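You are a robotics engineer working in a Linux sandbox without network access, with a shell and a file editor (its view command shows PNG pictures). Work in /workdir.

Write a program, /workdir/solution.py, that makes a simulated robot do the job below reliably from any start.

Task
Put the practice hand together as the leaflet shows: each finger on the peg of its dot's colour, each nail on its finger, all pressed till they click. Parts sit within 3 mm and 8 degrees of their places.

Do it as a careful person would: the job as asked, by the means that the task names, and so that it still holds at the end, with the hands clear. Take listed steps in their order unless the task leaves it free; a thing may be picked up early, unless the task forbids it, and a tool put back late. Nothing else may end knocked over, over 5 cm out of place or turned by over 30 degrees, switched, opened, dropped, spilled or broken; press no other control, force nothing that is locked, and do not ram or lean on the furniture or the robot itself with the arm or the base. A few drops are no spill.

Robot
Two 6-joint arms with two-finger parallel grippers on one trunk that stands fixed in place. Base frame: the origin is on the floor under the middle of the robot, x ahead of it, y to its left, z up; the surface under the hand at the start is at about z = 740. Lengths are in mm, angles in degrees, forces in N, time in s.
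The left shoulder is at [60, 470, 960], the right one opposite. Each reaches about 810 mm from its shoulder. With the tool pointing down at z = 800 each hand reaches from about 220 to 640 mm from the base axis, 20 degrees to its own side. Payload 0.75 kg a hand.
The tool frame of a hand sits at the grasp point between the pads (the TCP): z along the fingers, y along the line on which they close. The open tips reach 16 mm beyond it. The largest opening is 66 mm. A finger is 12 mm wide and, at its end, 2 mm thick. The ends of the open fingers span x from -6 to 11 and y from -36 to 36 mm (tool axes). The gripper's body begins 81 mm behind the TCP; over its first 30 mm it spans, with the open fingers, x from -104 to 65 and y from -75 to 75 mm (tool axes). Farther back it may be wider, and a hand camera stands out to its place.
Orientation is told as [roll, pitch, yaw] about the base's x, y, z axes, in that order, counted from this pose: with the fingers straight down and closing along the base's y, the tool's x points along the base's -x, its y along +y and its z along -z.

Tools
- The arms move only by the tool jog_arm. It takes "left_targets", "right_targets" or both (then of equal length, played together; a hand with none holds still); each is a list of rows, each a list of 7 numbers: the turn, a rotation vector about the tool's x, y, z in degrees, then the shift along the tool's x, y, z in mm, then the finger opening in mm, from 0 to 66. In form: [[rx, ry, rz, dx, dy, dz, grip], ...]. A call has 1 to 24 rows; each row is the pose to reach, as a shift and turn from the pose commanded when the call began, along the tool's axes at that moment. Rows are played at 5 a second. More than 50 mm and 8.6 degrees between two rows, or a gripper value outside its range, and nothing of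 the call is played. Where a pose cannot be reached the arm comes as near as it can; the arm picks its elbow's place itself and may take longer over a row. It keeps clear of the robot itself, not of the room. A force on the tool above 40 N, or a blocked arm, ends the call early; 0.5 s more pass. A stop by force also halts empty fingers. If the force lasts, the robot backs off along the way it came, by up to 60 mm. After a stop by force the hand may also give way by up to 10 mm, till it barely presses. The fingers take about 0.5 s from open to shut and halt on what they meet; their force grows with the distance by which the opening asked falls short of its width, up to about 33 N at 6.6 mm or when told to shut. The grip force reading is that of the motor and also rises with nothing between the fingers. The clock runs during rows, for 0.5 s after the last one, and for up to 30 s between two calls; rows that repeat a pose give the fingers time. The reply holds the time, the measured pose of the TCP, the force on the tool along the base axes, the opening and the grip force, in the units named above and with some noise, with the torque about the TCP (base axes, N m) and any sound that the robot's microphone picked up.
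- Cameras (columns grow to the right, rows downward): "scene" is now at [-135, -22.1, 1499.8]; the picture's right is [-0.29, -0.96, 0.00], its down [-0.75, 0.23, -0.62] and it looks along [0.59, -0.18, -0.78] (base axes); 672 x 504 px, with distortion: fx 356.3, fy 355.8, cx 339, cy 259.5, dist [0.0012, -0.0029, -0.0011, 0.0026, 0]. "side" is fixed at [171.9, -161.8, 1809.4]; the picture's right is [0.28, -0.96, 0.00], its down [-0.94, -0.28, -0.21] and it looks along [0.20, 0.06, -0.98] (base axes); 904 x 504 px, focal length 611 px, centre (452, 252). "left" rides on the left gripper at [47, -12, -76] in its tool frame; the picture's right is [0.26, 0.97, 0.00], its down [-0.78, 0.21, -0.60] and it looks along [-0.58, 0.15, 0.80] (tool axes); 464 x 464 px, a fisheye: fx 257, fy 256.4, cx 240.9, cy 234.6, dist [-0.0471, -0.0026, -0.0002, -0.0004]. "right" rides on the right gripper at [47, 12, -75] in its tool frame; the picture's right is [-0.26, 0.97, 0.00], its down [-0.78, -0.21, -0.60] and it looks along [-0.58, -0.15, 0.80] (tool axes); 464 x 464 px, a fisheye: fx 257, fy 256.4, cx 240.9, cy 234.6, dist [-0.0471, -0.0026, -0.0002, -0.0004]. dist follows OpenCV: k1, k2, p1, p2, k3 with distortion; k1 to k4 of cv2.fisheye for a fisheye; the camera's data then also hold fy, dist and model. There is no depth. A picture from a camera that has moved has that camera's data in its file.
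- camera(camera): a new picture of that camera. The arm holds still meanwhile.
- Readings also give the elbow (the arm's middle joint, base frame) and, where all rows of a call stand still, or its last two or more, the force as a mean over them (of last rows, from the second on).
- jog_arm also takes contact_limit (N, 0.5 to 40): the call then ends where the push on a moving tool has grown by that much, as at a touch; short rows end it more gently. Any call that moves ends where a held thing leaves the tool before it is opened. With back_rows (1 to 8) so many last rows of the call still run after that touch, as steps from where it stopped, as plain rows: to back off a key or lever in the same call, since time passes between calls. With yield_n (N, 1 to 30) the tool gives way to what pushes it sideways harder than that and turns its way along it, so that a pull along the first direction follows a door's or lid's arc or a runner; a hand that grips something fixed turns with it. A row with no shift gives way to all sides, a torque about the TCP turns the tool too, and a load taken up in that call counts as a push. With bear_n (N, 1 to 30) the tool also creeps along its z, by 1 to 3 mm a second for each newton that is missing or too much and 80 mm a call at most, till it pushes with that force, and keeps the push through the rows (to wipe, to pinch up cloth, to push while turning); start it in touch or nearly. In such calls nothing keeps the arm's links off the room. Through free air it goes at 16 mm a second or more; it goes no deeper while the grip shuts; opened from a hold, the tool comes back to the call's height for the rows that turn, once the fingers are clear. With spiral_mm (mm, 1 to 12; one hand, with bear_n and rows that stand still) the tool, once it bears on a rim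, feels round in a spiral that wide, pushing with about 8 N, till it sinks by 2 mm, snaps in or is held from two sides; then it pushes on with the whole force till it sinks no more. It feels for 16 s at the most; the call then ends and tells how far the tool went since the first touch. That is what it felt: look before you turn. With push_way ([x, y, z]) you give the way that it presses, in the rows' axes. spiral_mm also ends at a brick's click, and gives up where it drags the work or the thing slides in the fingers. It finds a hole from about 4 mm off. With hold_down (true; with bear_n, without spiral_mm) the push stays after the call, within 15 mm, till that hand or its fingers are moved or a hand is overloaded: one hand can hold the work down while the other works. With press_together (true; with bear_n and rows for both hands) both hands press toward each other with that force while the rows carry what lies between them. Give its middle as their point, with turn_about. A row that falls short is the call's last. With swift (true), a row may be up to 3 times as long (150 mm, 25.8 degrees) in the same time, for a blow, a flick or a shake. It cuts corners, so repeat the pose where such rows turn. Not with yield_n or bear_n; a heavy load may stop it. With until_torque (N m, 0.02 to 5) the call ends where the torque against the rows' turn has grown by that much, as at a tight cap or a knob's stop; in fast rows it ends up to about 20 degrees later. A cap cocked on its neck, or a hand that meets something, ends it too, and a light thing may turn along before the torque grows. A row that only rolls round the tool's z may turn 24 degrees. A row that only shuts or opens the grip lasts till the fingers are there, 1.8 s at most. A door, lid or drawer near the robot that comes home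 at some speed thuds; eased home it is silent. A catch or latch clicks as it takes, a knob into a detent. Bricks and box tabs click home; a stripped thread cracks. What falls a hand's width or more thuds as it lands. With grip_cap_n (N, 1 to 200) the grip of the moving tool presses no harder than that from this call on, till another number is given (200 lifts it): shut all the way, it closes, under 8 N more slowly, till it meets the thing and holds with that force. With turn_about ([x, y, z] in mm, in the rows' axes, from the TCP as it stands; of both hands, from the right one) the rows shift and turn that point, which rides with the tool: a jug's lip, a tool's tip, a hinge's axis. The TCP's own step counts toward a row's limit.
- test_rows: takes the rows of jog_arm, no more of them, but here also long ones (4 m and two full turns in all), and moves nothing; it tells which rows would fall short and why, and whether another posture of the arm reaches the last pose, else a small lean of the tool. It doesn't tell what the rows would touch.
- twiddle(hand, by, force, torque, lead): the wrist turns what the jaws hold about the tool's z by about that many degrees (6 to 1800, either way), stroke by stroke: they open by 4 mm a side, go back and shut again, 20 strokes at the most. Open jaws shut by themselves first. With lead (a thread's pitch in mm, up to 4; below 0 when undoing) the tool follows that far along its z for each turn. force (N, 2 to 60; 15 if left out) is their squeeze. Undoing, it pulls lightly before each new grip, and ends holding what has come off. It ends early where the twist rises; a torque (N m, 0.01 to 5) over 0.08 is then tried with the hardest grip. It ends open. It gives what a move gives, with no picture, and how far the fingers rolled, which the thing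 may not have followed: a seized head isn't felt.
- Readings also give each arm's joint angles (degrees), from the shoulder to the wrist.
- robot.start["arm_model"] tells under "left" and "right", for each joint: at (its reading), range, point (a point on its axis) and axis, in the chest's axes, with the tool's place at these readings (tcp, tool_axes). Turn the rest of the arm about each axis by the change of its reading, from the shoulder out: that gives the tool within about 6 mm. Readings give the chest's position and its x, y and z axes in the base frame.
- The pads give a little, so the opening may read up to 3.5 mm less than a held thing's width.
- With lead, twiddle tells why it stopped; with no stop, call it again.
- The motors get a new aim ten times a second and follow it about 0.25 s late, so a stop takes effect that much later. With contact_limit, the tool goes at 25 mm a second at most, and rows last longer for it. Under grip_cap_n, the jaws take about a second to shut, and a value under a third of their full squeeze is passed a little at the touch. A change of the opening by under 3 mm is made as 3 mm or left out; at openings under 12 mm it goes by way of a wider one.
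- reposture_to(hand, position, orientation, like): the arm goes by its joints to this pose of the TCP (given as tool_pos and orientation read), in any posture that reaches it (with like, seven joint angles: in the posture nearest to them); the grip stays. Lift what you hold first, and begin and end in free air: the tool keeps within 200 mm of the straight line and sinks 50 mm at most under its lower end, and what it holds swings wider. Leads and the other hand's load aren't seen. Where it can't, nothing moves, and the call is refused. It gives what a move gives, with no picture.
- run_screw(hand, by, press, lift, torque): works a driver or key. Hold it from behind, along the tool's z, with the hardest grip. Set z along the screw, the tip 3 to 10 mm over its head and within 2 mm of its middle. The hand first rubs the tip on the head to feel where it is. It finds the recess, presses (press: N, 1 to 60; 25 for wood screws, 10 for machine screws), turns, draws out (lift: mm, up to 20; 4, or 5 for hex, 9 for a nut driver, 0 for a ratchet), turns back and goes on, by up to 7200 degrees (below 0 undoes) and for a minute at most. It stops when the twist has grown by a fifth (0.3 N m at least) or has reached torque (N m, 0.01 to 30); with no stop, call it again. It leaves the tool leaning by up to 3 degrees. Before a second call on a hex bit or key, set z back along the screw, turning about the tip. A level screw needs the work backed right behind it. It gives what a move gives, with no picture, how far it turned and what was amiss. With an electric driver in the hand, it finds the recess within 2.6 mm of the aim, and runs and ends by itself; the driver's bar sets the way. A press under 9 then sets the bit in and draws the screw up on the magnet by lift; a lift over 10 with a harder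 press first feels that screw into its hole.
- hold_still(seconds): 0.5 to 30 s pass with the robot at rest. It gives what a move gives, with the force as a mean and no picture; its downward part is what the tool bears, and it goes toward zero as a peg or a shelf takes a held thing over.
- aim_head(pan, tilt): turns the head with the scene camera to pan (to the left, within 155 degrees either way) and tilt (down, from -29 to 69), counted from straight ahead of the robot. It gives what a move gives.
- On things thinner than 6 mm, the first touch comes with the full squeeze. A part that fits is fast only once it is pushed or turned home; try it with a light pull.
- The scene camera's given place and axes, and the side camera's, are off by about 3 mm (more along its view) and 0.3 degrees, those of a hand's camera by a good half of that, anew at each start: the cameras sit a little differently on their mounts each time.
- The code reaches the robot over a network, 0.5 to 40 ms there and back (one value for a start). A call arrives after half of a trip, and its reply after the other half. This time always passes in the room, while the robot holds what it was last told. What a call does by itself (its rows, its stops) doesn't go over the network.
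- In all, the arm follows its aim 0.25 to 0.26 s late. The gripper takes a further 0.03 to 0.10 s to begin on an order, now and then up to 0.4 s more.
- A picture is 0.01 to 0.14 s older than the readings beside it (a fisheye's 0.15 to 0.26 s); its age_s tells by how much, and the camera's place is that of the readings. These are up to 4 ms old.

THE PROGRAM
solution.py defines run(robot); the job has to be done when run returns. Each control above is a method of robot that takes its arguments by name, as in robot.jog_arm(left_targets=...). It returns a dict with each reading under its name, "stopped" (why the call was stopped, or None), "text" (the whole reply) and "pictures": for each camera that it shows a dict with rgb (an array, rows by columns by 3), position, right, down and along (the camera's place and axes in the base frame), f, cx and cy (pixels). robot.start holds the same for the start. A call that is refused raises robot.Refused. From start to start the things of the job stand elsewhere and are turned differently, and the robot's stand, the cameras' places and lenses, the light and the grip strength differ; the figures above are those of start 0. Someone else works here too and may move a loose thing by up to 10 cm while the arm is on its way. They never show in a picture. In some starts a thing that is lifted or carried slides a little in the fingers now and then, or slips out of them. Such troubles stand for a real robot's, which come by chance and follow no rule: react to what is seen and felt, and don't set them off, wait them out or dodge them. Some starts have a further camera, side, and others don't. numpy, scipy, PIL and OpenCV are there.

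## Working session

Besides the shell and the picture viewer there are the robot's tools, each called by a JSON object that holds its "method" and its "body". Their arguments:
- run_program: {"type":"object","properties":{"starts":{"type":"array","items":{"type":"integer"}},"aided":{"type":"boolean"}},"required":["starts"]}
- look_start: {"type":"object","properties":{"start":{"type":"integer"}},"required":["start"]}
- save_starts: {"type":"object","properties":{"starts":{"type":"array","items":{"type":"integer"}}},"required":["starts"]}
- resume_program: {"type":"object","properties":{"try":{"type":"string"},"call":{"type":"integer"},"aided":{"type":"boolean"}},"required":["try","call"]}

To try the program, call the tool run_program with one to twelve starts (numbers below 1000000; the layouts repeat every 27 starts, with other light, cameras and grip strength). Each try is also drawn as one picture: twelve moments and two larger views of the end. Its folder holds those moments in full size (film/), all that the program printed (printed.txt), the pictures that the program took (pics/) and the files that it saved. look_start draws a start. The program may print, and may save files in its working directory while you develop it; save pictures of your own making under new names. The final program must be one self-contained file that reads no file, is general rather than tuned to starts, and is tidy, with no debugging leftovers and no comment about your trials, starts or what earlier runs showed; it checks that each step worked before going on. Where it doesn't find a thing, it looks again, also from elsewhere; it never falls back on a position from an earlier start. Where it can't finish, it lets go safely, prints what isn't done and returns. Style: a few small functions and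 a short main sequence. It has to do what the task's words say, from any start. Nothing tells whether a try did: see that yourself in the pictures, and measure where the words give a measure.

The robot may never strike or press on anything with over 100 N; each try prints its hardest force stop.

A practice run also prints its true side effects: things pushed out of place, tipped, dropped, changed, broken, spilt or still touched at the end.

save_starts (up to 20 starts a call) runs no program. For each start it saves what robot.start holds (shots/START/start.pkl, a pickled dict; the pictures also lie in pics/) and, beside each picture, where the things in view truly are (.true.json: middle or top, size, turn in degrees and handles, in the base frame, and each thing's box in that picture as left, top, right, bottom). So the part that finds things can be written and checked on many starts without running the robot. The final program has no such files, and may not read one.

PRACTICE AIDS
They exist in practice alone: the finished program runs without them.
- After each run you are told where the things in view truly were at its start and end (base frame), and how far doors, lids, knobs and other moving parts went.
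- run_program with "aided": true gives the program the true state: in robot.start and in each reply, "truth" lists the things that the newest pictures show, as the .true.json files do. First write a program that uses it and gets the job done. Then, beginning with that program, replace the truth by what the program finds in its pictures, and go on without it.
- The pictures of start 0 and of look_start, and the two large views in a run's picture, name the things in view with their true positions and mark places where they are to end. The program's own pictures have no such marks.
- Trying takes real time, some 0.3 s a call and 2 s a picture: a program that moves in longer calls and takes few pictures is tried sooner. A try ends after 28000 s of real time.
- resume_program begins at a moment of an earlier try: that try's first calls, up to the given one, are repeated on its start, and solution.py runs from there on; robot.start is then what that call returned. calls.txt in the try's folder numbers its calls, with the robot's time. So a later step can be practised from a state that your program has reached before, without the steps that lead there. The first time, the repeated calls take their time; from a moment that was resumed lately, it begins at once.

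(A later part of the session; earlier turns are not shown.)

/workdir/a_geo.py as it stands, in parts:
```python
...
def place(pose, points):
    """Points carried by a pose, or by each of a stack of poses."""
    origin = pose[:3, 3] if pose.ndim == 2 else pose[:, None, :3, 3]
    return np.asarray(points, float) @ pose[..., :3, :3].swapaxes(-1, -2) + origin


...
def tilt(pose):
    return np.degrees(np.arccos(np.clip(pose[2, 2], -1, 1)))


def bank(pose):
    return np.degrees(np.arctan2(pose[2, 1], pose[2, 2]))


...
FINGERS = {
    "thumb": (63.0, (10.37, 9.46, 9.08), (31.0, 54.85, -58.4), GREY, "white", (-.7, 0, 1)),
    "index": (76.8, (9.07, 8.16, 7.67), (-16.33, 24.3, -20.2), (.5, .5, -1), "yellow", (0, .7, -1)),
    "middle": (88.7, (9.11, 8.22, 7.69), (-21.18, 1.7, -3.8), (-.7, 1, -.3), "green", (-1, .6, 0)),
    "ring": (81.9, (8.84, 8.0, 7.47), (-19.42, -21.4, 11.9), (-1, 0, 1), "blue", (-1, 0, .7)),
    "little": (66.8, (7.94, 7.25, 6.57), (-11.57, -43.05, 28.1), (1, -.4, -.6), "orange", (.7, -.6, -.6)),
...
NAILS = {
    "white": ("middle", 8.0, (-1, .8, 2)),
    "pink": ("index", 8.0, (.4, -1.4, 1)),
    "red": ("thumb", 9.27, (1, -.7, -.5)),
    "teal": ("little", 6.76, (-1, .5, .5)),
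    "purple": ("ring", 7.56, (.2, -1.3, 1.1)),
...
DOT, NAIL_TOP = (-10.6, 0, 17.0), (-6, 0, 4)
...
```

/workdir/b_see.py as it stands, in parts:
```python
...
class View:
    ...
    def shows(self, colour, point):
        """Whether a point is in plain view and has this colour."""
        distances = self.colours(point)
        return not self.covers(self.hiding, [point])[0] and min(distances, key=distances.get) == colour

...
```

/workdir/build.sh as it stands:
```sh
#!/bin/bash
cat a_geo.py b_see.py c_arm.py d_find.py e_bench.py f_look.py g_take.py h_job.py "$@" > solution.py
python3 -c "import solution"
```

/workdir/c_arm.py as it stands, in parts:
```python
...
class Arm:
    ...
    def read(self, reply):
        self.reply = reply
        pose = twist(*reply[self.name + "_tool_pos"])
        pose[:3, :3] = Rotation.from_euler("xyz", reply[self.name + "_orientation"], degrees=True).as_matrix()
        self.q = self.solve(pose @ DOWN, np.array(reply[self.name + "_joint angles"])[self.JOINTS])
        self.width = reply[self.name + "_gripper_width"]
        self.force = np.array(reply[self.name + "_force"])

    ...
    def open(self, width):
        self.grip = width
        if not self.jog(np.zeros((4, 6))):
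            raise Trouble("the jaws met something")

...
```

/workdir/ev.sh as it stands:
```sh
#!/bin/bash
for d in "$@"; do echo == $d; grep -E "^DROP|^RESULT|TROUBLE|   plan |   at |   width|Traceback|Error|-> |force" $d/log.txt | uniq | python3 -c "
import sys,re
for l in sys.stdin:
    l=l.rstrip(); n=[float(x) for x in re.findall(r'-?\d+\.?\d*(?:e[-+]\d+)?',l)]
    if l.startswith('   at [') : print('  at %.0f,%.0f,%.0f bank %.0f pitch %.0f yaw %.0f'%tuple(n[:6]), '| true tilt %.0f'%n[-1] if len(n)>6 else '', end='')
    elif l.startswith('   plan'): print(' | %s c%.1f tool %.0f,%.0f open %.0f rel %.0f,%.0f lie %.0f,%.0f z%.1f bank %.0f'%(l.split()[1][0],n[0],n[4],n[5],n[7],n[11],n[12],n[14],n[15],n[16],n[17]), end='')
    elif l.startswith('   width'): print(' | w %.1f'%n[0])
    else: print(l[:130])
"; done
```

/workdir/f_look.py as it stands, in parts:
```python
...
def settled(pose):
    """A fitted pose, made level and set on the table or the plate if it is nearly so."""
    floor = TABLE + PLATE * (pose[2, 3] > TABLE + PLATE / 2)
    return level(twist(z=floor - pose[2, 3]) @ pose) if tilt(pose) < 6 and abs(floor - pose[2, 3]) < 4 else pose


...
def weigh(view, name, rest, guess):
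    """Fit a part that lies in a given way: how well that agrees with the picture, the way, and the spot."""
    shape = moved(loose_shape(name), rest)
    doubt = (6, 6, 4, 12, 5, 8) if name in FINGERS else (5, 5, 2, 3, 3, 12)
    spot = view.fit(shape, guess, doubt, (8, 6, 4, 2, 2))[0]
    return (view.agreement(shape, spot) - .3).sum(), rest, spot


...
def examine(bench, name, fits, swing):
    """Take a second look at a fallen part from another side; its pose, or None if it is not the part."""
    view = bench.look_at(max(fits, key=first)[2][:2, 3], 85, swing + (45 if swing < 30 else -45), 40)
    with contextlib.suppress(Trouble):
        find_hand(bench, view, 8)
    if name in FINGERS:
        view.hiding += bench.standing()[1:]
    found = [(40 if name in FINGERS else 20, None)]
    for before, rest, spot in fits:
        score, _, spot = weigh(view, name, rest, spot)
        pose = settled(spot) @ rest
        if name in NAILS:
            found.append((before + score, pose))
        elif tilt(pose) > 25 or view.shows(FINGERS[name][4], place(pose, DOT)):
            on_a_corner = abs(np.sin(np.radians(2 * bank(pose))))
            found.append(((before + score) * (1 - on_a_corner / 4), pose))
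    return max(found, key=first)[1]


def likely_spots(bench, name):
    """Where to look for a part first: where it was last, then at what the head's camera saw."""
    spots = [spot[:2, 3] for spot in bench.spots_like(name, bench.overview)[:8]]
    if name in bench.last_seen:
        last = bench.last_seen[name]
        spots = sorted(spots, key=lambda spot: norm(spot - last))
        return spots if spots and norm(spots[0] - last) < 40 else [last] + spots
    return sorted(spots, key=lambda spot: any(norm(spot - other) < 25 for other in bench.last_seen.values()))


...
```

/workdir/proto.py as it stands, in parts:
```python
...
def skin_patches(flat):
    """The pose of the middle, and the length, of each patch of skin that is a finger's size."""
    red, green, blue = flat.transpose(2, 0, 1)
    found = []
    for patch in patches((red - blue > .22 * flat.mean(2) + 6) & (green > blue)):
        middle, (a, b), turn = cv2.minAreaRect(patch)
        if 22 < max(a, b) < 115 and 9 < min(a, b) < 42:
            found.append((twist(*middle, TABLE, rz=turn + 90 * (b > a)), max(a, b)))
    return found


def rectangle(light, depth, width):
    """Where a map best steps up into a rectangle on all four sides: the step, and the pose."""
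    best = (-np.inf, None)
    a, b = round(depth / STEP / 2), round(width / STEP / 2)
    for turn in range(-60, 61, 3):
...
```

```bash
cd /workdir && python3 - <<'E'
s=open('f_look.py').read()
a=s.index("    found = [(40 if name in FINGERS else 20, None)]"); b=s.index("def likely_spots")
s=s[:a]+'''    found = []
    for before, rest, spot in fits:
        score, _, spot = weigh(view, name, rest, spot)
        on_a_corner = abs(np.sin(np.radians(2 * bank(spot @ rest)))) * (name in FINGERS)
        found.append(((before + score) * (1 - on_a_corner / 4), settled(spot) @ rest))
    score, pose = max(found, key=first)
    if name in NAILS:
        return pose if score > 20 else None
    return pose if score > 40 and (tilt(pose) > 25 or view.shows(FINGERS[name][4], place(pose, DOT))) else None


'''+s[b:]
open('f_look.py','w').write(s)
E
./build.sh dev.py z8.py
```

```text
(no output)
```

{"method": "run_program", "body": {"starts": [1001,1003,1005,1007], "aided": true}}

```text
start 1001: the program ran to its end; ended at 464 s after 229 calls; force stops 0; side effects: trainer thumb is still touched; picture: runs/042_start1001/film.png
truly, at the start (base frame, mm): practice thumb middle [639.0, 135.0, 748.0], turned 174.0 degrees; red false nail middle [336.0, -493.0, 768.0], turned -66.0 degrees; practice index finger middle [320.0, 290.0, 748.0], turned 127.0 degrees; pink false nail middle [401.0, -394.0, 768.0], turned -104.0 degrees; practice middle finger middle [327.0, 123.0, 748.0], turned 9.0 degrees; white false nail middle [356.0, -460.0, 768.0], turned -120.0 degrees; practice ring finger middle [506.0, 89.0, 748.0], turned -137.0 degrees; purple false nail middle [312.0, -526.0, 768.0], turned -136.0 degrees; practice little finger middle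 [408.0, 95.0, 748.0], turned -68.0 degrees; teal false nail middle [380.0, -426.0, 768.0], turned -152.0 degrees; practice hand base middle [470.0, -150.0, 766.0], turned -90.0 degrees
truly, at the end (base frame, mm): practice thumb middle [280.0, -691.0, 790.0], turned -28.0 degrees; red false nail middle [341.0, -502.0, 768.0], turned -62.0 degrees; practice index finger middle [320.0, 290.0, 748.0], turned 127.0 degrees; pink false nail middle [401.0, -400.0, 768.0], turned -100.0 degrees; practice middle finger middle [327.0, 123.0, 748.0], turned 9.0 degrees; white false nail middle [360.0, -468.0, 768.0], turned -116.0 degrees; practice ring finger middle [506.0, 89.0, 748.0], turned -137.0 degrees; purple false nail middle [320.0, -537.0, 768.0], turned -133.0 degrees; practice little finger middle [408.0, 95.0, 748.0], turned -68.0 degrees; teal false nail middle [382.0, -433.0, 768.0], turned -148.0 degrees; nail holder middle [365.0, -471.0, 755.0], turned -120.0 degrees

start 1003: the program ran to its end; ended at 1185 s after 570 calls; force stops 0; side effects: none; picture: runs/042_start1003/film.png
truly, at the start (base frame, mm): practice thumb middle [284.0, 144.0, 748.0], turned 180.0 degrees; red false nail middle [282.0, -490.0, 768.0], turned -39.0 degrees; practice index finger middle [477.0, 283.0, 748.0], turned -57.0 degrees; pink false nail middle [295.0, -372.0, 768.0], turned -77.0 degrees; practice middle finger middle [235.0, -100.0, 748.0], turned -153.0 degrees; white false nail middle [285.0, -451.0, 768.0], turned -93.0 degrees; practice ring finger middle [422.0, 98.0, 748.0], turned 115.0 degrees; purple false nail middle [276.0, -530.0, 768.0], turned -109.0 degrees; practice little finger middle [435.0, -21.0, 748.0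], turned 99.0 degrees; teal false nail middle [291.0, -410.0, 768.0], turned -125.0 degrees; practice hand base middle [420.0, -200.0, 766.0], turned -90.0 degrees; practice hand leaflet middle [696.0, -95.0, 873.0], turned -100.0 degrees; nail holder middle [291.0, -451.0, 755.0], turned -97.0 degrees
truly, at the end (base frame, mm): practice thumb middle [284.0, 144.0, 748.0], turned 180.0 degrees; red false nail middle [282.0, -490.0, 768.0], turned -39.0 degrees; practice index finger middle [477.0, 283.0, 748.0], turned -57.0 degrees; pink false nail middle [295.0, -372.0, 768.0], turned -77.0 degrees; practice middle finger middle [374.0, -392.0, 748.0], turned 120.0 degrees; white false nail middle [285.0, -451.0, 768.0], turned -93.0 degrees; practice ring finger middle [422.0, 98.0, 748.0], turned 115.0 degrees; purple false nail middle [276.0, -530.0, 768.0], turned -109.0 degrees; practice little finger middle [435.0, -21.0, 748.0], turned 99.0 degrees; teal false nail middle [291.0, -410.0, 768.0], turned -125.0 degrees; nail holder middle [291.0, -451.0, 755.0], turned -97.0 degrees; practice hand base middle [420.0, -200.0, 766.0], turned -90.0 degrees; practice hand leaflet middle [696.0, -95.0, 873.0], turned -100.0 degrees

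start 1005: the program ran to its end; ended at 343 s after 165 calls; force stops 0; side effects: trainer ring on the floor; picture: runs/042_start1005/film.png
truly, at the start (base frame, mm): practice thumb middle [409.0, 86.0, 748.0], turned -116.0 degrees; red false nail middle [316.0, -627.0, 768.0], turned -50.0 degrees; practice index finger middle [415.0, -93.0, 748.0], turned -70.0 degrees; pink false nail middle [352.0, -513.0, 768.0], turned -88.0 degrees; practice middle finger middle [595.0, -110.0, 748.0], turned -53.0 degrees; white false nail middle [327.0, -589.0, 768.0], turned -104.0 degrees; practice ring finger middle [515.0, -54.0, 748.0], turned -4.0 degrees; purple false nail middle [303.0, -664.0, 768.0], turned -120.0 degrees; practice little finger middle [263.0, -106.0, 748.0], turned -22.0 degrees; teal false nail middle [340.0, -550.0, 768.0], turned -136.0 degrees; practice hand base middle [470.0, -300.0, 766.0], turned -90.0 degrees; nail holder middle [333.0, -590.0, 755.0], turned -108.0 degrees
truly, at the end (base frame, mm): practice thumb middle [409.0, 86.0, 748.0], turned -116.0 degrees; red false nail middle [316.0, -627.0, 768.0], turned -50.0 degrees; practice index finger middle [415.0, -93.0, 748.0], turned -70.0 degrees; pink false nail middle [352.0, -513.0, 768.0], turned -88.0 degrees; practice middle finger middle [595.0, -110.0, 748.0], turned -53.0 degrees; white false nail middle [327.0, -589.0, 768.0], turned -104.0 degrees; practice ring finger middle [72.0, -625.0, 8.0], turned 92.0 degrees; purple false nail middle [303.0, -664.0, 768.0], turned -120.0 degrees; practice little finger middle [263.0, -106.0, 748.0], turned -22.0 degrees; teal false nail middle [340.0, -550.0, 768.0], turned -136.0 degrees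; practice hand base middle [470.0, -300.0, 766.0], turned -90.0 degrees

start 1007: the program ran to its end; ended at 618 s after 305 calls; force stops 0; side effects: trainer middle is still touched; picture: runs/042_start1007/film.png
truly, at the start (base frame, mm): practice thumb middle [472.0, 9.0, 748.0], turned 18.0 degrees; red false nail middle [332.0, -543.0, 768.0], turned -69.0 degrees; practice index finger middle [350.0, 205.0, 748.0], turned -127.0 degrees; pink false nail middle [403.0, -447.0, 768.0], turned -107.0 degrees; practice middle finger middle [316.0, 6.0, 748.0], turned 106.0 degrees; white false nail middle [355.0, -511.0, 768.0], turned -123.0 degrees; practice ring finger middle [470.0, 158.0, 748.0], turned 132.0 degrees; purple false nail middle [308.0, -575.0, 768.0], turned -139.0 degrees; practice little finger middle [319.0, 80.0, 748.0], turned 115.0 degrees; teal false nail middle [380.0, -479.0, 768.0], turned -155.0 degrees; practice hand base middle [420.0, -200.0, 766.0], turned -90.0 degrees
truly, at the end (base frame, mm): practice thumb middle [472.0, 9.0, 748.0], turned 18.0 degrees; red false nail middle [332.0, -543.0, 768.0], turned -69.0 degrees; practice index finger middle [350.0, 205.0, 748.0], turned -127.0 degrees; pink false nail middle [403.0, -447.0, 768.0], turned -107.0 degrees; practice middle finger middle [350.0, -133.0, 803.0], turned -23.0 degrees; white false nail middle [355.0, -511.0, 768.0], turned -123.0 degrees; practice ring finger middle [470.0, 158.0, 748.0], turned 132.0 degrees; purple false nail middle [308.0, -575.0, 768.0], turned -139.0 degrees; practice little finger middle [322.0, 85.0, 748.0], turned 112.0 degrees; teal false nail middle [380.0, -479.0, 768.0], turned -155.0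 degrees; practice hand base middle [420.0, -200.0, 766.0], turned -90.0 degrees; practice hand leaflet middle [726.0, -163.0, 873.0], turned -92.0 degrees; nail holder middle [359.0, -514.0, 755.0], turned -127.0 degrees
```

```bash
cd /workdir && ./ev.sh runs/042_* | grep -v "base is not where" | cut -c1-170
```

```text
== runs/042_start1001
  at 615,127,741 bank 0 pitch 0 yaw -154 | true tilt 0 | l c2.6 tool -8,-41 open 30 rel 2,-40 lie 336,27 z740.0 bank 0 | w 20.5
  at 331,20,740 bank 0 pitch 0 yaw 60 | true tilt 0 | w 20.1
RESULT thumb attempt 0 share 0.93 [-0.24  0.24  0.61 -0.04  0.9  -0.1 ] True
DROP thumb [ 280. -480.  740.]
  at 291,-439,750 bank -90 pitch 0 yaw 62 | true tilt 90 | r c0.5 tool 0,0 open 30 rel 48,0 lie 312,-466 z749.5 bank -42 | w 15.6
  at 308,-446,750 bank -90 pitch 0 yaw 14 | true tilt 90 | r c0.0 tool 0,0 open 30 rel 48,0 lie 312,-446 z749.5 bank -42TROUBLE the jaws do not get round it call 117
  at 307,-446,750 bank -90 pitch 0 yaw 15 | true tilt 90 | r c0.2 tool 0,0 open 30 rel 48,0 lie 312,-446 z749.5 bank -42 | w 16.0
  at 307,-449,741 bank 0 pitch 0 yaw 2 | true tilt 0 | w 20.1
RESULT thumb attempt 1 share 0.97 [-0.62  0.13 -0.82 -0.3   1.01  0.07] True
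DROP thumb [ 400. -560.  740.]
  at 409,-553,741 bank 0 pitch 0 yaw 11 | true tilt 0 | w 20.1
RESULT thumb attempt 0 share 0.97 [ 0.34  0.14  0.36 -0.43  1.03  0.29] True
DROP thumb [ 300. -600.  740.]
  at 284,-701,750 bank -90 pitch 0 yaw -58 | true tilt 90 | r c0.0 tool 0,0 open 30 rel 48,0 lie 312,-686 z749.5 bank -42 | w 16.0
  at 310,-683,741 bank 0 pitch 0 yaw 4 | true tilt 0 | w 20.1
RESULT thumb attempt 0 share 0.95 [-0.07  0.15 -0.24 -0.04  0.78  0.14] True
== runs/042_start1003
  at 254,-137,739 bank 0 pitch 0 yaw -68 | true tilt 0 | r c2.4 tool -8,15 open 30 rel 0,15 lie 298,-38 z740.0 bank 0 | w 17.5
  at 300,-38,740 bank 0 pitch 0 yaw 33 | true tilt 0 | w 17.2
RESULT middle attempt 0 share 0.96 [ 0.61  0.06  0.02  0.4  -0.22  0.5 ] True
DROP middle [ 380. -360.  740.]
  at 404,-364,749 bank 90 pitch 0 yaw 24 | true tilt 90 | r c0.0 tool 0,0 open 30 rel -48,0 lie 416,-373 z749.5 bank 42 | w 15.0
  at 412,-371,740 bank 0 pitch 0 yaw 31 | true tilt 0 | w 17.2
RESULT middle attempt 0 share 0.98 [ 0.17  0.1   0.34  0.57 -0.49  0.24] True
DROP middle [ 400. -440.  740.]
  at 395,-360,740 bank 0 pitch 0 yaw 44 | true tilt 0 | w 17.2
RESULT middle attempt 0 share 0.94 [ 0.15  0.14  0.06  0.79 -0.72 -0.16] True
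DROP middle [280. -60. 740.]
  at 342,-189,776 bank -174 pitch -8 yaw 22 | true tilt 176 | r c0.0 tool 0,0 open 30 rel -48,5 lie 287,-64 z760.3 bank 132 | w 15.8
  at 274,-62,758 bank 174 pitch -2 yaw -95 | true tilt 176 | r c0.0 tool 0,0 open 30 rel -48,2 lie 395,-112 z777.3 bank 132 | w 15.8
  at 402,-123,772 bank 180 pitch 0 yaw 28 | true tilt 176 | r c0.0 tool 0,0 open 30 rel 48,0 lie 328,15 z760.5 bank -132 | w 15.8
  at 318,23,758 bank 180 pitch 0 yaw 51 | true tilt 176 | r c0.0 tool 0,0 open 30 rel 48,0 lie 328,15 z760.5 bank -132 | w 15.8
  at 313,20,760 bank -176 pitch -6 yaw 56 | true tilt 176 | r c0.0 tool 0,0 open 30 rel -48,3 lie 287,-64 z760.2 bank 132 | w 15.8
  at 271,-65,758 bank -180 pitch 0 yaw -95 | true tilt 176 | r c0.0 tool 0,0 open 30 rel 48,0 lie 285,-28 z760.5 bank 132 | w 15.8
TROUBLE it does not come to lie well call 270
  at 280,-12,759 bank 174 pitch -3 yaw -154 | true tilt 176 | r c0.2 tool 0,0 open 30 rel -48,2 lie 415,-92 z774.3 bank 132 | w 15.8
  at 426,-114,775 bank -175 pitch -4 yaw 27 | true tilt 176 | r c0.2 tool 0,0 open 30 rel 48,3 lie 362,16 z760.3 bank -132 | w 15.8
  at 358,29,758 bank 180 pitch 0 yaw 31 | true tilt 176 | r c0.3 tool 0,0 open 30 rel -48,-0 lie 328,35 z760.5 bank -132 | w 15.8
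  at 314,40,759 bank -174 pitch -5 yaw 53 | true tilt 176 | r c0.1 tool 0,0 open 30 rel 48,4 lie 308,35 z760.2 bank -132 | w 15.8
  at 294,45,758 bank 180 pitch 0 yaw 59 | true tilt 176 | r c0.6 tool 0,0 open 30 rel 48,0 lie 308,35 z760.5 bank -132 | w 17.2
  at 307,35,749 bank -90 pitch 0 yaw 59 | true tilt 176 | r c0.3 tool 0,0 open 30 rel 48,0 lie 387,-344 z749.5 bank -42 | w 15.8
TROUBLE it does not come to lie well call 434
  at 377,-334,749 bank -90 pitch 0 yaw 64 | true tilt 176 | r c0.2 tool 0,0 open 30 rel -48,0 lie 387,-344 z749.5 bank -42 | w 15.8
  at 376,-338,749 bank -90 pitch -0 yaw 62 | true tilt 176 | r c0.4 tool 0,0 open 30 rel 48,0 lie 387,-344 z749.5 bank -42 | w 16.0
  at 367,-334,761 bank -178 pitch -6 yaw 65 | true tilt 176 | r c0.3 tool 0,0 open 30 rel -48,4 lie 415,-372 z760.2 bank 132 | w 15.8
  at 422,-392,760 bank -176 pitch -5 yaw 25 | true tilt 176 | r c0.4 tool 0,0 open 30 rel -48,3 lie 415,-372 z760.2 bank 132 | w 15.8
  at 422,-392,761 bank -175 pitch -6 yaw 20 | true tilt 176 | r c0.5 tool 0,0 open 30 rel -48,4 lie 415,-372 z760.2 bank 132 | w 15.8
  at 422,-392,760 bank -174 pitch -4 yaw 25 | true tilt 176 | r c0.8 tool 0,0 open 30 rel 48,3 lie 422,-384 z760.2 bank -132 | w 15.8
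TROUBLE it does not come to lie well call 570
RESULT middle FAILED
== runs/042_start1005
  at 510,-18,740 bank 0 pitch 0 yaw 98 | true tilt 0 | r c1.2 tool 0,-30 open 30 rel 0,-30 lie 521,-140 z740.0 bank 0 | w 15.3
  at 522,-140,740 bank 0 pitch 0 yaw -1 | true tilt 0 | w 16.8
RESULT ring attempt 0 share 0.95 [ 0.4   0.05 -0.18  0.46 -0.95  0.14] True
DROP ring [ 280. -560.  740.]
TROUBLE it is not to be seen call 100
TROUBLE it is not to be seen call 133
   at None [([72.0, -625.0, 8.0], 92.0, 0)]
TROUBLE it is not to be seen call 165
RESULT ring FAILED
== runs/042_start1007
  at 279,-6,740 bank 0 pitch 0 yaw -168 | true tilt 0 | w 17.3
RESULT middle attempt 0 share 0.99 [ 1.87  0.04 -0.46  0.03 -0.73  0.1 ] True
DROP middle [280. -60. 740.]
  at 367,-149,763 bank -90 pitch 0 yaw -17 | true tilt 90 | r c0.0 tool 0,0 open 30 rel 48,0 lie 327,-4 z749.5 bank -42 | w 15.1
  at 324,-8,739 bank 0 pitch 0 yaw 60 | true tilt 0 | w 17.3
RESULT middle attempt 0 share 0.96 [ 0.21  0.11  0.05  0.38 -0.57 -0.08] True
DROP middle [ 280. -520.  740.]
  at 231,-451,749 bank 90 pitch 0 yaw 55 | true tilt 90 | r c4.6 tool 16,15 open 34 rel -49,6 lie 316,-473 z749.4 bank 42 | w 15.8
  at 316,-476,740 bank 0 pitch 0 yaw 26 | true tilt 0 | w 17.3
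RESULT middle attempt 0 share 0.95 [ 0.78  0.07  0.1   0.3  -0.64 -0.58] True
DROP middle [300. -40. 740.]
  at 288,-31,758 bank 180 pitch 0 yaw -82 | true tilt 176 | r c0.0 tool 0,0 open 30 rel 48,0 lie 285,-8 z760.5 bank 132 | w 15.8
  at 279,3,757 bank 174 pitch -1 yaw -148 | true tilt 176 | r c0.2 tool 0,0 open 30 rel -48,0 lie 376,-98 z773.4 bank 132 | w 15.8
  at 390,-106,772 bank 180 pitch 0 yaw 61 | true tilt 176 | r c0.0 tool 0,0 open 30 rel -48,0 lie 376,-98 z773.5 bank 132 | w 15.7
  at 393,-108,772 bank 180 pitch 0 yaw 58 | true tilt 176 | r c0.0 tool 0,0 open 30 rel -48,0 lie 376,-98 z774.5 bank 132 | w 15.7
  at 390,-108,772 bank 180 pitch 0 yaw 59 | true tilt 176 | r c0.0 tool 0,0 open 30 rel -48,0 lie 376,-98 z773.5 bank 132 | w 15.7
  at 367,-90,763 bank 90 pitch 0 yaw 64 | true tilt 90 | r c0.0 tool 0,0 open 30 rel -48,0 lie 377,-99 z763.5 bank 42 | w 14.9
TROUBLE it does not come to lie well call 267
  at 382,-100,763 bank 90 pitch 0 yaw 61 | true tilt 90 | r c0.3 tool 0,0 open 30 rel -48,0 lie 377,-99 z763.5 bank 42 | w 14.9
  at 372,-97,754 bank 0 pitch 0 yaw 63 | true tilt 0 | w 17.3
RESULT middle attempt 1 share 0.97 [ 1.12  0.06  0.53 -0.02  0.    0.12] True
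```

```bash
cd /workdir && wc -l *.py | tail -50 && cat build.sh && cat a_geo.py b_see.py
```

```text
  1603 solution.py
     8 st.py
    19 t1.py
    46 t10.py
    28 t2.py
    14 t3.py
    23 t4.py
    18 t5.py
    24 t6.py
    33 t7.py
    10 t8.py
    35 t9.py
    61 v1.py
    37 v10.py
    18 v11.py
    18 v12.py
     8 v13.py
    42 v14.py
    14 v2.py
    42 v3.py
    10 v4.py
    33 v5.py
    24 v6.py
    30 v7.py
    15 v8.py
    27 v9.py
     9 vis.py
    79 x1.py
    56 x2.py
    14 x3.py
    39 x4.py
     9 x5.py
    13 x6.py
    60 x7.py
    11 x8.py
    41 x9.py
    15 y1.py
     8 y2.py
    22 y3.py
     5 y4.py
    19 z1.py
     5 z2.py
    15 z3.py
    34 z4.py
    33 z5.py
    10 z6.py
    36 z7.py
    37 z8.py
     7 zoom.py
  5578 total
#!/bin/bash
cat a_geo.py b_see.py c_arm.py d_find.py e_bench.py f_look.py g_take.py h_job.py "$@" > solution.py
python3 -c "import solution"
"""Put the practice hand together: five fingers on their pegs, then five nails.

Poses are 4 x 4 matrices, lengths mm, angles degrees. Things are found by
fitting their outlines to the hand cameras' pictures.
"""
import collections
import contextlib
import functools
import itertools

import cv2
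import numpy as np
from numpy.linalg import inv, norm
from scipy.optimize import least_squares
from scipy.spatial.transform import Rotation

TABLE = 740.0
PLATE = 14.0
PAD_X, TIP_Z = 3.3, 16.3
UP, DOWN = np.array([0, 0, 1.0]), np.diag([-1.0, 1.0, -1.0, 1.0])


class Trouble(Exception):
    """A step did not work."""


class Slip(Trouble):
    def __init__(self, where):
        super().__init__("it slipped out of the jaws")
        self.where = where


# ---------------------------------------------------------------- geometry

def twist(x=0, y=0, z=0, rx=0, ry=0, rz=0):
    pose = np.eye(4)
    pose[:3, :3] = cv2.Rodrigues(np.radians([rx, ry, rz]))[0]
    pose[:3, 3] = x, y, z
    return pose


def untwist(pose):
    return np.r_[pose[:3, 3], Rotation.from_matrix(pose[:3, :3]).as_rotvec(degrees=True)]


def place(pose, points):
    """Points carried by a pose, or by each of a stack of poses."""
    origin = pose[:3, 3] if pose.ndim == 2 else pose[:, None, :3, 3]
    return np.asarray(points, float) @ pose[..., :3, :3].swapaxes(-1, -2) + origin


def frame(axes, origin):
    pose = np.eye(4)
    u, _, v = np.linalg.svd(np.array(axes, float).T)
    pose[:3, :3], pose[:3, 3] = u @ v, origin
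    return pose


def level(pose):
    return twist(*pose[:3, 3], rz=heading(pose))


def unit(v):
    return v / np.maximum(norm(v, axis=-1, keepdims=True), 1e-12)


def heading(pose):
    return np.degrees(np.arctan2(pose[1, 0], pose[0, 0]))


def tilt(pose):
    return np.degrees(np.arccos(np.clip(pose[2, 2], -1, 1)))


def bank(pose):
    return np.degrees(np.arctan2(pose[2, 1], pose[2, 2]))


def wrap(angle):
    return (angle + 180) % 360 - 180


def first(row):
    return row[0]


# ------------------------------------------------------------------ shapes

GREY, SKIN = np.ones(3) / 3, np.array([1, 0, -1.0])

# each of red, green and blue over their mean
COLOURS = {"white": (1.03, 1, .97), "yellow": (1.55, 1.22, .22), "green": (.62, 1.53, .85), "blue": (.5, .85, 1.65),
           "orange": (1.85, .82, .33), "pink": (1.36, .72, .91), "red": (1.93, .47, .59), "teal": (.33, 1.3, 1.36),
           "purple": (1, .6, 1.4), "skin": (1.3, .95, .74), "shade": (1.51, .92, .57)}
# length, half widths (root, nail bed, tip), seat on the plate (x, y, turn), peg colour, dot colour, its contrast
FINGERS = {
    "thumb": (63.0, (10.37, 9.46, 9.08), (31.0, 54.85, -58.4), GREY, "white", (-.7, 0, 1)),
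    "index": (76.8, (9.07, 8.16, 7.67), (-16.33, 24.3, -20.2), (.5, .5, -1), "yellow", (0, .7, -1)),
    "middle": (88.7, (9.11, 8.22, 7.69), (-21.18, 1.7, -3.8), (-.7, 1, -.3), "green", (-1, .6, 0)),
    "ring": (81.9, (8.84, 8.0, 7.47), (-19.42, -21.4, 11.9), (-1, 0, 1), "blue", (-1, 0, .7)),
    "little": (66.8, (7.94, 7.25, 6.57), (-11.57, -43.05, 28.1), (1, -.4, -.6), "orange", (.7, -.6, -.6)),
}
# its finger, half width, contrast
NAILS = {
    "white": ("middle", 8.0, (-1, .8, 2)),
    "pink": ("index", 8.0, (.4, -1.4, 1)),
    "red": ("thumb", 9.27, (1, -.7, -.5)),
    "teal": ("little", 6.76, (-1, .5, .5)),
    "purple": ("ring", 7.56, (.2, -1.3, 1.1)),
}
ROOT_TO_PEG, TIP_TO_SLOT, BED, TAB = 14.45, 12.1, 11.57, 6.3
DOT, NAIL_TOP = (-10.6, 0, 17.0), (-6, 0, 4)


class Piece:
    """A convex body, or a flat mark that faces one way.

    Its edge is sought where `colour` falls off; it hides pieces of no higher layer.
    """

    def __init__(self, corners, colour=None, layer=1.0, face=(0, 0, 0)):
        self.corners = np.vstack(corners).astype(float)
        self.colour = None if colour is None else np.array(colour, np.float32)
        self.layer, self.face = layer, np.array(face)

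    def moved(self, pose, lift=0):
        return Piece([place(pose, self.corners)], self.colour, self.layer + lift, pose[:3, :3] @ self.face)

    def shows_to(self, eye):
        return not self.face.any() or unit(eye - self.corners[0]) @ self.face > .25


def at_height(outline, z):
    return np.c_[outline, np.full(len(outline), z)]


def across(x, section):
    return np.c_[np.zeros(len(section)) + x, section]


def oblong(a, b, z, radius=0):
    t = np.linspace(0, np.pi / 2, 6 if radius else 1)
    corner = np.c_[a - radius + radius * np.cos(t), b - radius + radius * np.sin(t)]
    return at_height(np.vstack([corner * s for s in itertools.product((1, -1), repeat=2)]), z)


def oval(a, b, power=2):
    t = np.arange(32) * np.pi / 16
    circle = np.c_[np.cos(t), np.sin(t)]
    return np.sign(circle) * np.abs(circle) ** (2 / power) * (a, b)


def seat_on_base(name):
    if name in NAILS:
        return seat_on_base(NAILS[name][0]) @ seat_on_finger(name)
    x, y, turn = FINGERS[name][2]
    return twist(x, y, .9, rz=turn)


def seat_on_finger(name):
    return twist(TIP_TO_SLOT - FINGERS[NAILS[name][0]][0] - .45, 0, BED + .2)


def base_shape():
    """Origin: the middle of the plate's top; x towards the wrist."""
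    palm = []
    for x, y, z, a, b, skew, bow in [
            (-19.2, -6.5, 7.8, 39.1, 5.1, 1.1, 9.8), (-9.8, -8.7, 8.0, 42.1, 13.5, 2.5, 2.6),
            (-7.8, -8.9, 8.1, 42.4, 17.2, 2.6, 3.6), (16.0, -8.2, 8.9, 44.7, 19.7, -1.0, -2.1),
            (40.4, -8.1, 10.1, 43.8, 21.1, 0.0, -4.9), (67.1, -6.7, 12.0, 39.5, 21.2, -1.5, -2.5),
            (91.1, -4.1, 14.1, 28.1, 20.4, 1.0, -0.3)]:
        u, v = oval(1, b, 3.36).T
        palm.append(np.c_[x - skew * u + bow * u * u, y + a * u, np.maximum(z + v, 0)])
    wrist = oval(29.0, 19.2, 2.62) + (-4.2, 17.5)
    stump = [place(twist(x, y, z, rz=turn), across(0, oval(a, b, 3.53))) for x, y, z, a, b, turn in
             [(32.9, 53.5, 8.8, 10.5, 8.3, -58), (52.7, 19.3, 13.8, 21.9, 11.2, -46.3)]]
    pegs = [Piece([oblong(10.43, 2.42, -.9), oblong(10.43, 2.42, 7)], FINGERS[name][3])
            .moved(seat_on_base(name) @ twist(-ROOT_TO_PEG)) for name in FINGERS]
    return moved([Piece([oblong(125, 125, 0, 17.8), oblong(125, 125, -12, 17.8)], -GREY, 0),
                  Piece(palm, SKIN), Piece(stump, SKIN), Piece([across(75, wrist), across(116, wrist)], SKIN),
                  Piece([across(116, wrist * 1.04), across(124, wrist * 1.04)])], np.diag([.991] * 3 + [1])) + pegs


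def finger_shape(name):
    """Origin: under the root; the tip lies towards -x."""
    length, (root, bed, tip), *_, dot = FINGERS[name]
    t = np.linspace(-np.pi / 2, np.pi / 2, 13)

    def ring(x, a, height, inset=0):
        return across(x, oval(a - inset, height / 2 - inset, 3.36) + (0, height / 2))

    def plan(k, z):
        end = np.c_[-length + tip * (.954 - (k - .046) * np.cos(t)), tip * k * np.sin(t)]
        return at_height(np.vstack([end, [(22 - length, bed * k), (22 - length, -bed * k)]]), z)

    return [Piece([ring(0, root, 17.68, 1.2), ring(-1.5, root, 17.68), ring(19.5 - length, bed, 15.1)], SKIN),
            Piece([plan(.6, 0), plan(.9, 1.5), plan(1, 5), plan(1, BED - 1.44), plan(.915, BED)], SKIN),
            Piece([at_height(oval(4.07, 4.07), 0) + DOT], dot, 1.5, UP),
            Piece([oblong(3.62, 1.73, BED) + (TIP_TO_SLOT - length, 0, 0)], -GREY, 1.5, UP),
            Piece([oblong(10.6, 2.6, 0) - (ROOT_TO_PEG, 0, 0)], -GREY, 1.5, -UP)]


def nail_shape(name):
    """Origin: on the underside at the tab; x towards the finger's root."""
    _, half, colour = NAILS[name]
    shell = []
    for x, w, h in [(-19.2, .145, 2.19), (-18.4, .352, 3.35), (-16.1, .627, 4.19), (-11.6, .889, 4.17),
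                    (-5.7, .997, 4.07), (.35, 1, 3.95), (5.35, .888, 3.48), (7.3, .676, 3.23), (8.1, .455, 1.96)]:
        shell += [across(x, oval(w * half, h - 1.54, 1.86)[:17] + (0, 1.54)), [(x, w * half, 0), (x, -w * half, 0)]]
    return [Piece(shell, colour)]


def jaw_shape(width, colour=None):
    """Both jaws, in the tool frame."""
    jaw = np.array([(-1.8, 0, 16.3), (8.4, .1, 16.3), (0, 2, 16.3), (8, 2.6, 16.3), (16.7, 10.3, -19),
                    (17.8, 23.8, -32.8), (-26.9, 7.1, -52.6), (1.4, 50.6, -60.7), (29.2, 23.1, -48.9),
                    (16.3, 44.6, -49.3), (-12.4, 8.4, -76.9), (1.6, 30.7, -77.1), (16.1, 38.4, -64.5),
                    (15.9, 10.4, -33.1)]) + (0, width / 2, 0)
    return [Piece([part * (1, side, 1)], colour, 9) for side in (1, -1) for part in (jaw[:8], jaw[6:])]


@functools.lru_cache(99)
def gripper_points(opening):
    """Points all over the outside of the gripper and the wrist, in the tool frame."""
    jaws = [piece.corners for piece in jaw_shape(opening)[::2]]
    edges = [np.vstack(jaw[:4, None] + share * (jaw[4:] - jaw[:4, None])) for jaw in jaws for share in (.08, .17, .3, .6)]
    corners = np.array([(-104, 0), (-104, 45), (-40, 75), (40, 75), (65, 45), (65, 0)])
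    body = np.vstack([*np.linspace(corners[:-1], corners[1:], 5, endpoint=False), corners[-1:]])
    half = np.vstack([at_height(body, -81), at_height(corners, -150), [(60, 24, -63)]])
    return np.vstack([*jaws, *edges, half, half * (1, -1, 1), at_height(oval(50, 50)[::4], -220)])


def moved(shape, pose, lift=0):
    return [piece.moved(pose, lift) for piece in shape]


def corners_of(shape):
    return np.vstack([piece.corners for piece in shape])


def loose_shape(name):
    """A part off its seat; a nail then shows its tab."""
    if name in FINGERS:
        return SHAPES[name]
    tab = [oblong(3.5, 1.6, 0), oblong(3.5, 1.6, -TAB)]
    shell = moved(SHAPES[name], np.diag([1.013] * 3 + [1]))
    return shell + [Piece(tab, GREY), Piece(tab, -shell[0].colour, 1.5, -UP)]


def lying(name, roll=0, pitch=0):
    """A part's pose over the middle of the spot that it lies on."""
    pose, corners = twist(ry=pitch) @ twist(rx=roll), corners_of(SHAPES[name])
    middle = place(pose, (corners.min(0) + corners.max(0)) / 2)
    return twist(*-middle[:2], -place(pose, corners_of(loose_shape(name)))[:, 2].min()) @ pose


def rests(name):
    """The ways that a part can come to lie; it can be fitted from the first."""
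    if name in FINGERS:
        return [lying(name, roll) for roll in (0, 45, -45, 90, -90, 180)]
    lean = np.degrees(np.arctan2(TAB, NAILS[name][1] - 1.6))
    return [lying(name, *way) for way in ((0, -22), (lean, -6), (-lean, -6), (90, 0), (-90, 0), (180, 0))]


def holder_shape(rack):
    """The strip with its posts and the nails that are on them. Origin: on the middle post."""
    shape = [Piece([oblong(23.7, 104.6, -18.8)], GREY, 0), Piece([oblong(3, 110, -19) - (24, 0, 0)], None, 0)]
    for name, post in zip(rack, POSTS):
        top = nail_shape(name) if name else [Piece([oblong(3.6, 1.7, 0)], -GREY)]
        shape += moved([Piece([oblong(6, 4, -19), oblong(6, 4, 0)], None, .5)] + top, post)
    return shape


BASE = base_shape()
SHAPES = {**{name: finger_shape(name) for name in FINGERS}, **{name: nail_shape(name) for name in NAILS}}
SEATS = {name: seat_on_base(name) for name in SHAPES}
POSTS = [twist(y=y) for y in range(-80, 81, 40)]


# ------------------------------------------------------------------ seeing

def rim(points):
    """The points of a convex body that make up its outline, in order."""
    rays = unit(points)
    axis = unit(rays.mean(0))
    for _ in range(20):
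        widest = rays[(rays @ axis).argmin()]
        if widest @ axis > .1:
            break
        axis = unit(axis + .2 * widest)
    side = unit(np.cross(axis, (.3, .5, .1)))
    flat = points @ np.array([side, np.cross(axis, side)]).T / np.maximum(points @ axis, 1e-3)[:, None]
    return points[cv2.convexHull(flat.astype(np.float32), returnPoints=False)[:, 0]]


def cone(outline):
    """Inward normals of the planes through the camera and an outline's sides."""
    normals = unit(np.cross(outline, np.roll(outline, -1, 0)))
    return normals * np.sign((normals @ outline.mean(0)).sum())


class View:
    """A picture, the pose of its camera, and what is known to stand in its way."""

    def __init__(self, picture):
        self.pose = frame([picture[k] for k in ("right", "down", "along")], picture["position"])
        self.focal = np.array([picture["f"], picture.get("fy", picture["f"])])
        self.centre = np.array([picture["cx"], picture["cy"]])
        self.dist = np.array(picture.get("dist", np.zeros(5)), float)
        self.fisheye = picture.get("model") == "fisheye"
        self.hiding = []
        image = picture["rgb"].astype(np.float32)
        image *= 135 / max(30, np.percentile(image[::4, ::4].mean(2), 88))
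        some = image[::4, ::4].reshape(-1, 3)
        light = some.mean(1)
        grey = some[(light > 45) & (light < 220) & (np.ptp(some, axis=1) < .25 * light)]
        self.image = image / np.median(grey / grey.mean(1, keepdims=True), 0) if len(grey) > 50 else image

    def project(self, points):
        """Pixels of points given in the camera's frame."""
        k = self.dist
        if self.fisheye:
            r = norm(points[..., :2], axis=-1, keepdims=True) + 1e-12
            t = np.arctan2(r, points[..., 2:])
            flat = points[..., :2] / r * t * np.polyval([*k[3::-1], 1], t * t)
        else:
            flat = points[..., :2] / points[..., 2:]
            r = (flat * flat).sum(-1, keepdims=True)
            flat = flat * (np.polyval([k[4], k[1], k[0], 1], r) + 2 * flat @ k[[3, 2], None]) + r * k[[3, 2]]
        return flat * self.focal + self.centre

    def pixels(self, points):
        return self.project(place(inv(self.pose), points))

    def look_up(self, pixels, image=None):
        image = self.image if image is None else image
        return cv2.remap(image, pixels.astype(np.float32), None, cv2.INTER_LINEAR)

    def colours(self, point):
        """How far the colour at a point is from each of those that are known."""
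        rgb = np.median(self.look_up(self.pixels(point + at_height(oval(1.5, 1.5), 0))[None])[0], 0) + 1
        return {name: norm(rgb / rgb.mean() - colour) for name, colour in COLOURS.items()}

    def covers(self, shape, points, margin=0):
        """Which of these points lie within a shape's outline."""
        camera, covered = inv(self.pose), np.zeros(len(points), bool)
        for piece in moved(shape, camera):
            covered |= (place(camera, points) @ cone(rim(piece.corners)).T).min(1) > -margin
        return covered

    def shows(self, colour, point):
        """Whether a point is in plain view and has this colour."""
        distances = self.colours(point)
        return not self.covers(self.hiding, [point])[0] and min(distances, key=distances.get) == colour

    def in_sight(self, points, pixels):
        size = self.image.shape[1::-1]
        ahead = unit(points)[..., 2] > (.5 if self.fisheye else .1)
        return ahead & (pixels > 4).all(-1) & (pixels < np.subtract(size, 5)).all(-1)

    def outline(self, shape, pose, gap=3.0):
        """Unhidden points on a shape's outline: own coordinates, pixels, outward normals, colours."""
        camera, eye = inv(self.pose), place(inv(pose), self.pose[:3, 3])
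        shape = [piece for piece in shape if piece.shows_to(eye)]
        pieces = moved(shape, camera @ pose) + moved(self.hiding, camera)
        rims = [rim(piece.corners) for piece in pieces]
        cones = [cone(corners) for corners in rims]
        found = [(np.zeros((0, 3)), np.zeros((0, 2)), np.zeros((0, 2)), np.zeros((0, 3)))]
        for k, piece in enumerate(shape):
            if piece.colour is None:
                continue
            a, b = rims[k], np.roll(rims[k], -1, 0)
            arcs = np.arccos(np.clip((unit(a) * unit(b)).sum(1), -1, 1))
            ends = np.cumsum(arcs)
            count = max(8, int(ends[-1] * self.focal[0] / gap))
            along = (np.arange(count) + .5) * ends[-1] / count
            side = np.searchsorted(ends, along)
            left = ends[side] - along
            near_a = np.sin(left) / norm(a[side], axis=1)
            near_b = np.sin(arcs[side] - left) / norm(b[side], axis=1)
            points = a[side] + (near_b / (near_a + near_b))[:, None] * (b - a)[side]
            rays, inward = unit(points), cones[k][side]
            pixels = self.project(points)
            normals = unit(self.project(rays + 1e-3 * np.cross(inward, rays)) - pixels)[:, ::-1] * (1, -1)
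            normals *= np.sign(((self.project(rays - 1e-3 * inward) - pixels) * normals).sum(1))[:, None]
            seen = self.in_sight(points, pixels)
            for m, other in enumerate(pieces):
                if m != k and other.layer >= piece.layer:
                    seen &= (rays @ cones[m].T).min(1) < -(4 if other.layer > 8 else 2) / self.focal[0]
            found.append((place(inv(camera @ pose), points[seen]), pixels[seen], normals[seen],
                          np.tile(piece.colour, (seen.sum(), 1))))
        return [np.vstack(column) for column in zip(*found)]

    def edges(self, pixels, normals, colours, reach):
        """How far out along each normal the nearest clear edge lies, and whether there is one."""
        steps = np.arange(-reach - 1, reach + 1.01, .5)
        line = pixels[:, None] + steps[:, None] * normals[:, None]
        sideways = normals[:, None, ::-1] * (-1, 1)
        value = (sum(self.look_up(line + k * sideways) for k in (-1, 0, 1)) * colours[:, None]).sum(2) / 3
        fall, steps = (value[:, :-4] + value[:, 1:-3] - value[:, 3:-1] - value[:, 4:]) / 3, steps[2:-2]
        rows = np.arange(len(fall))
        best = np.clip((fall * np.exp(-.5 * (steps / reach) ** 2)).argmax(1), 1, len(steps) - 2)
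        for _ in range(2):
            best = np.clip(best + fall[rows[:, None], best[:, None] + (-1, 0, 1)].argmax(1) - 1, 1, len(steps) - 2)
        before, peak, after = (fall[rows, best + k] for k in (-1, 0, 1))
        finer = np.clip(.5 * (before - after) / np.minimum(before - 2 * peak + after, -1e-6), -1, 1)
        return steps[best] + .5 * finer, (peak >= np.maximum(before, after)) & (peak > 5)

    def fit(self, shape, guess, doubt, reaches=(6, 4, 3, 2, 2)):
        """The pose that lays a shape's outline on the picture, and the share of the outline that agrees."""
        pose, camera, firmness = guess, inv(self.pose), np.diag(1 / np.square(doubt))
        nudges = [twist(*row) for row in np.eye(6) * .01]
        for reach in reaches:
            points, pixels, normals, colours = self.outline(shape, pose)
            if len(points) < 12:
                return guess, 0.0
            offsets, clear = self.edges(pixels, normals, colours, reach)

            def misses(trial):
                return (((self.project(place(camera @ trial, points)) - pixels) * normals).sum(1) - offsets)[clear]

            for round_ in range(4):
                miss = misses(pose)
                slope = np.array([misses(pose @ nudge) - miss for nudge in nudges]) / .01
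                weighted = slope / (1 + (miss / max(.4, reach / (3 + 2 * round_))) ** 2)
                pull = weighted @ miss + firmness @ untwist(inv(guess) @ pose)
                pose = pose @ twist(*-np.linalg.solve(weighted @ slope.T + firmness, pull))
        return pose, (np.abs(misses(pose)) < 1).sum() / len(points)

    def agreement(self, shape, pose):
        """For each point of a shape's outline, how closely it lies on an edge."""
        _, pixels, normals, colours = self.outline(shape, pose, 1.5)
        if len(pixels) < 24:
            return np.zeros(1)
        offsets, clear = self.edges(pixels, normals, colours, 2)
        return np.exp(-(offsets / .45) ** 2) * clear

    def search(self, shape, guess, span, turns=(0,), step=1.5):
        """The best of a grid of level poses round a guess."""
        grid = np.arange(-span, span + .1, step)
        shifts = at_height(np.array(list(itertools.product(grid, grid))), 0)
        soft = cv2.GaussianBlur(self.image, (0, 0), 1.5)
        middle = corners_of(shape).mean(0)
        best = (-np.inf, guess)
        for turn in turns:
            pose = guess @ twist(*middle, rz=turn) @ twist(*-middle)
            points, _, normals, colours = self.outline(shape, pose, 7)
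            if len(points):
                pixels = self.pixels(place(pose, points + shifts[:, None]))
                fall = self.look_up(pixels - 2.5 * normals, soft) - self.look_up(pixels + 2.5 * normals, soft)
                score = np.clip((fall * colours).sum(2), -10, 25).sum(1) / (len(points) + 10)
                if score.max() > best[0]:
                    best = score.max(), pose @ twist(*shifts[score.argmax()])
        return best[1]
```

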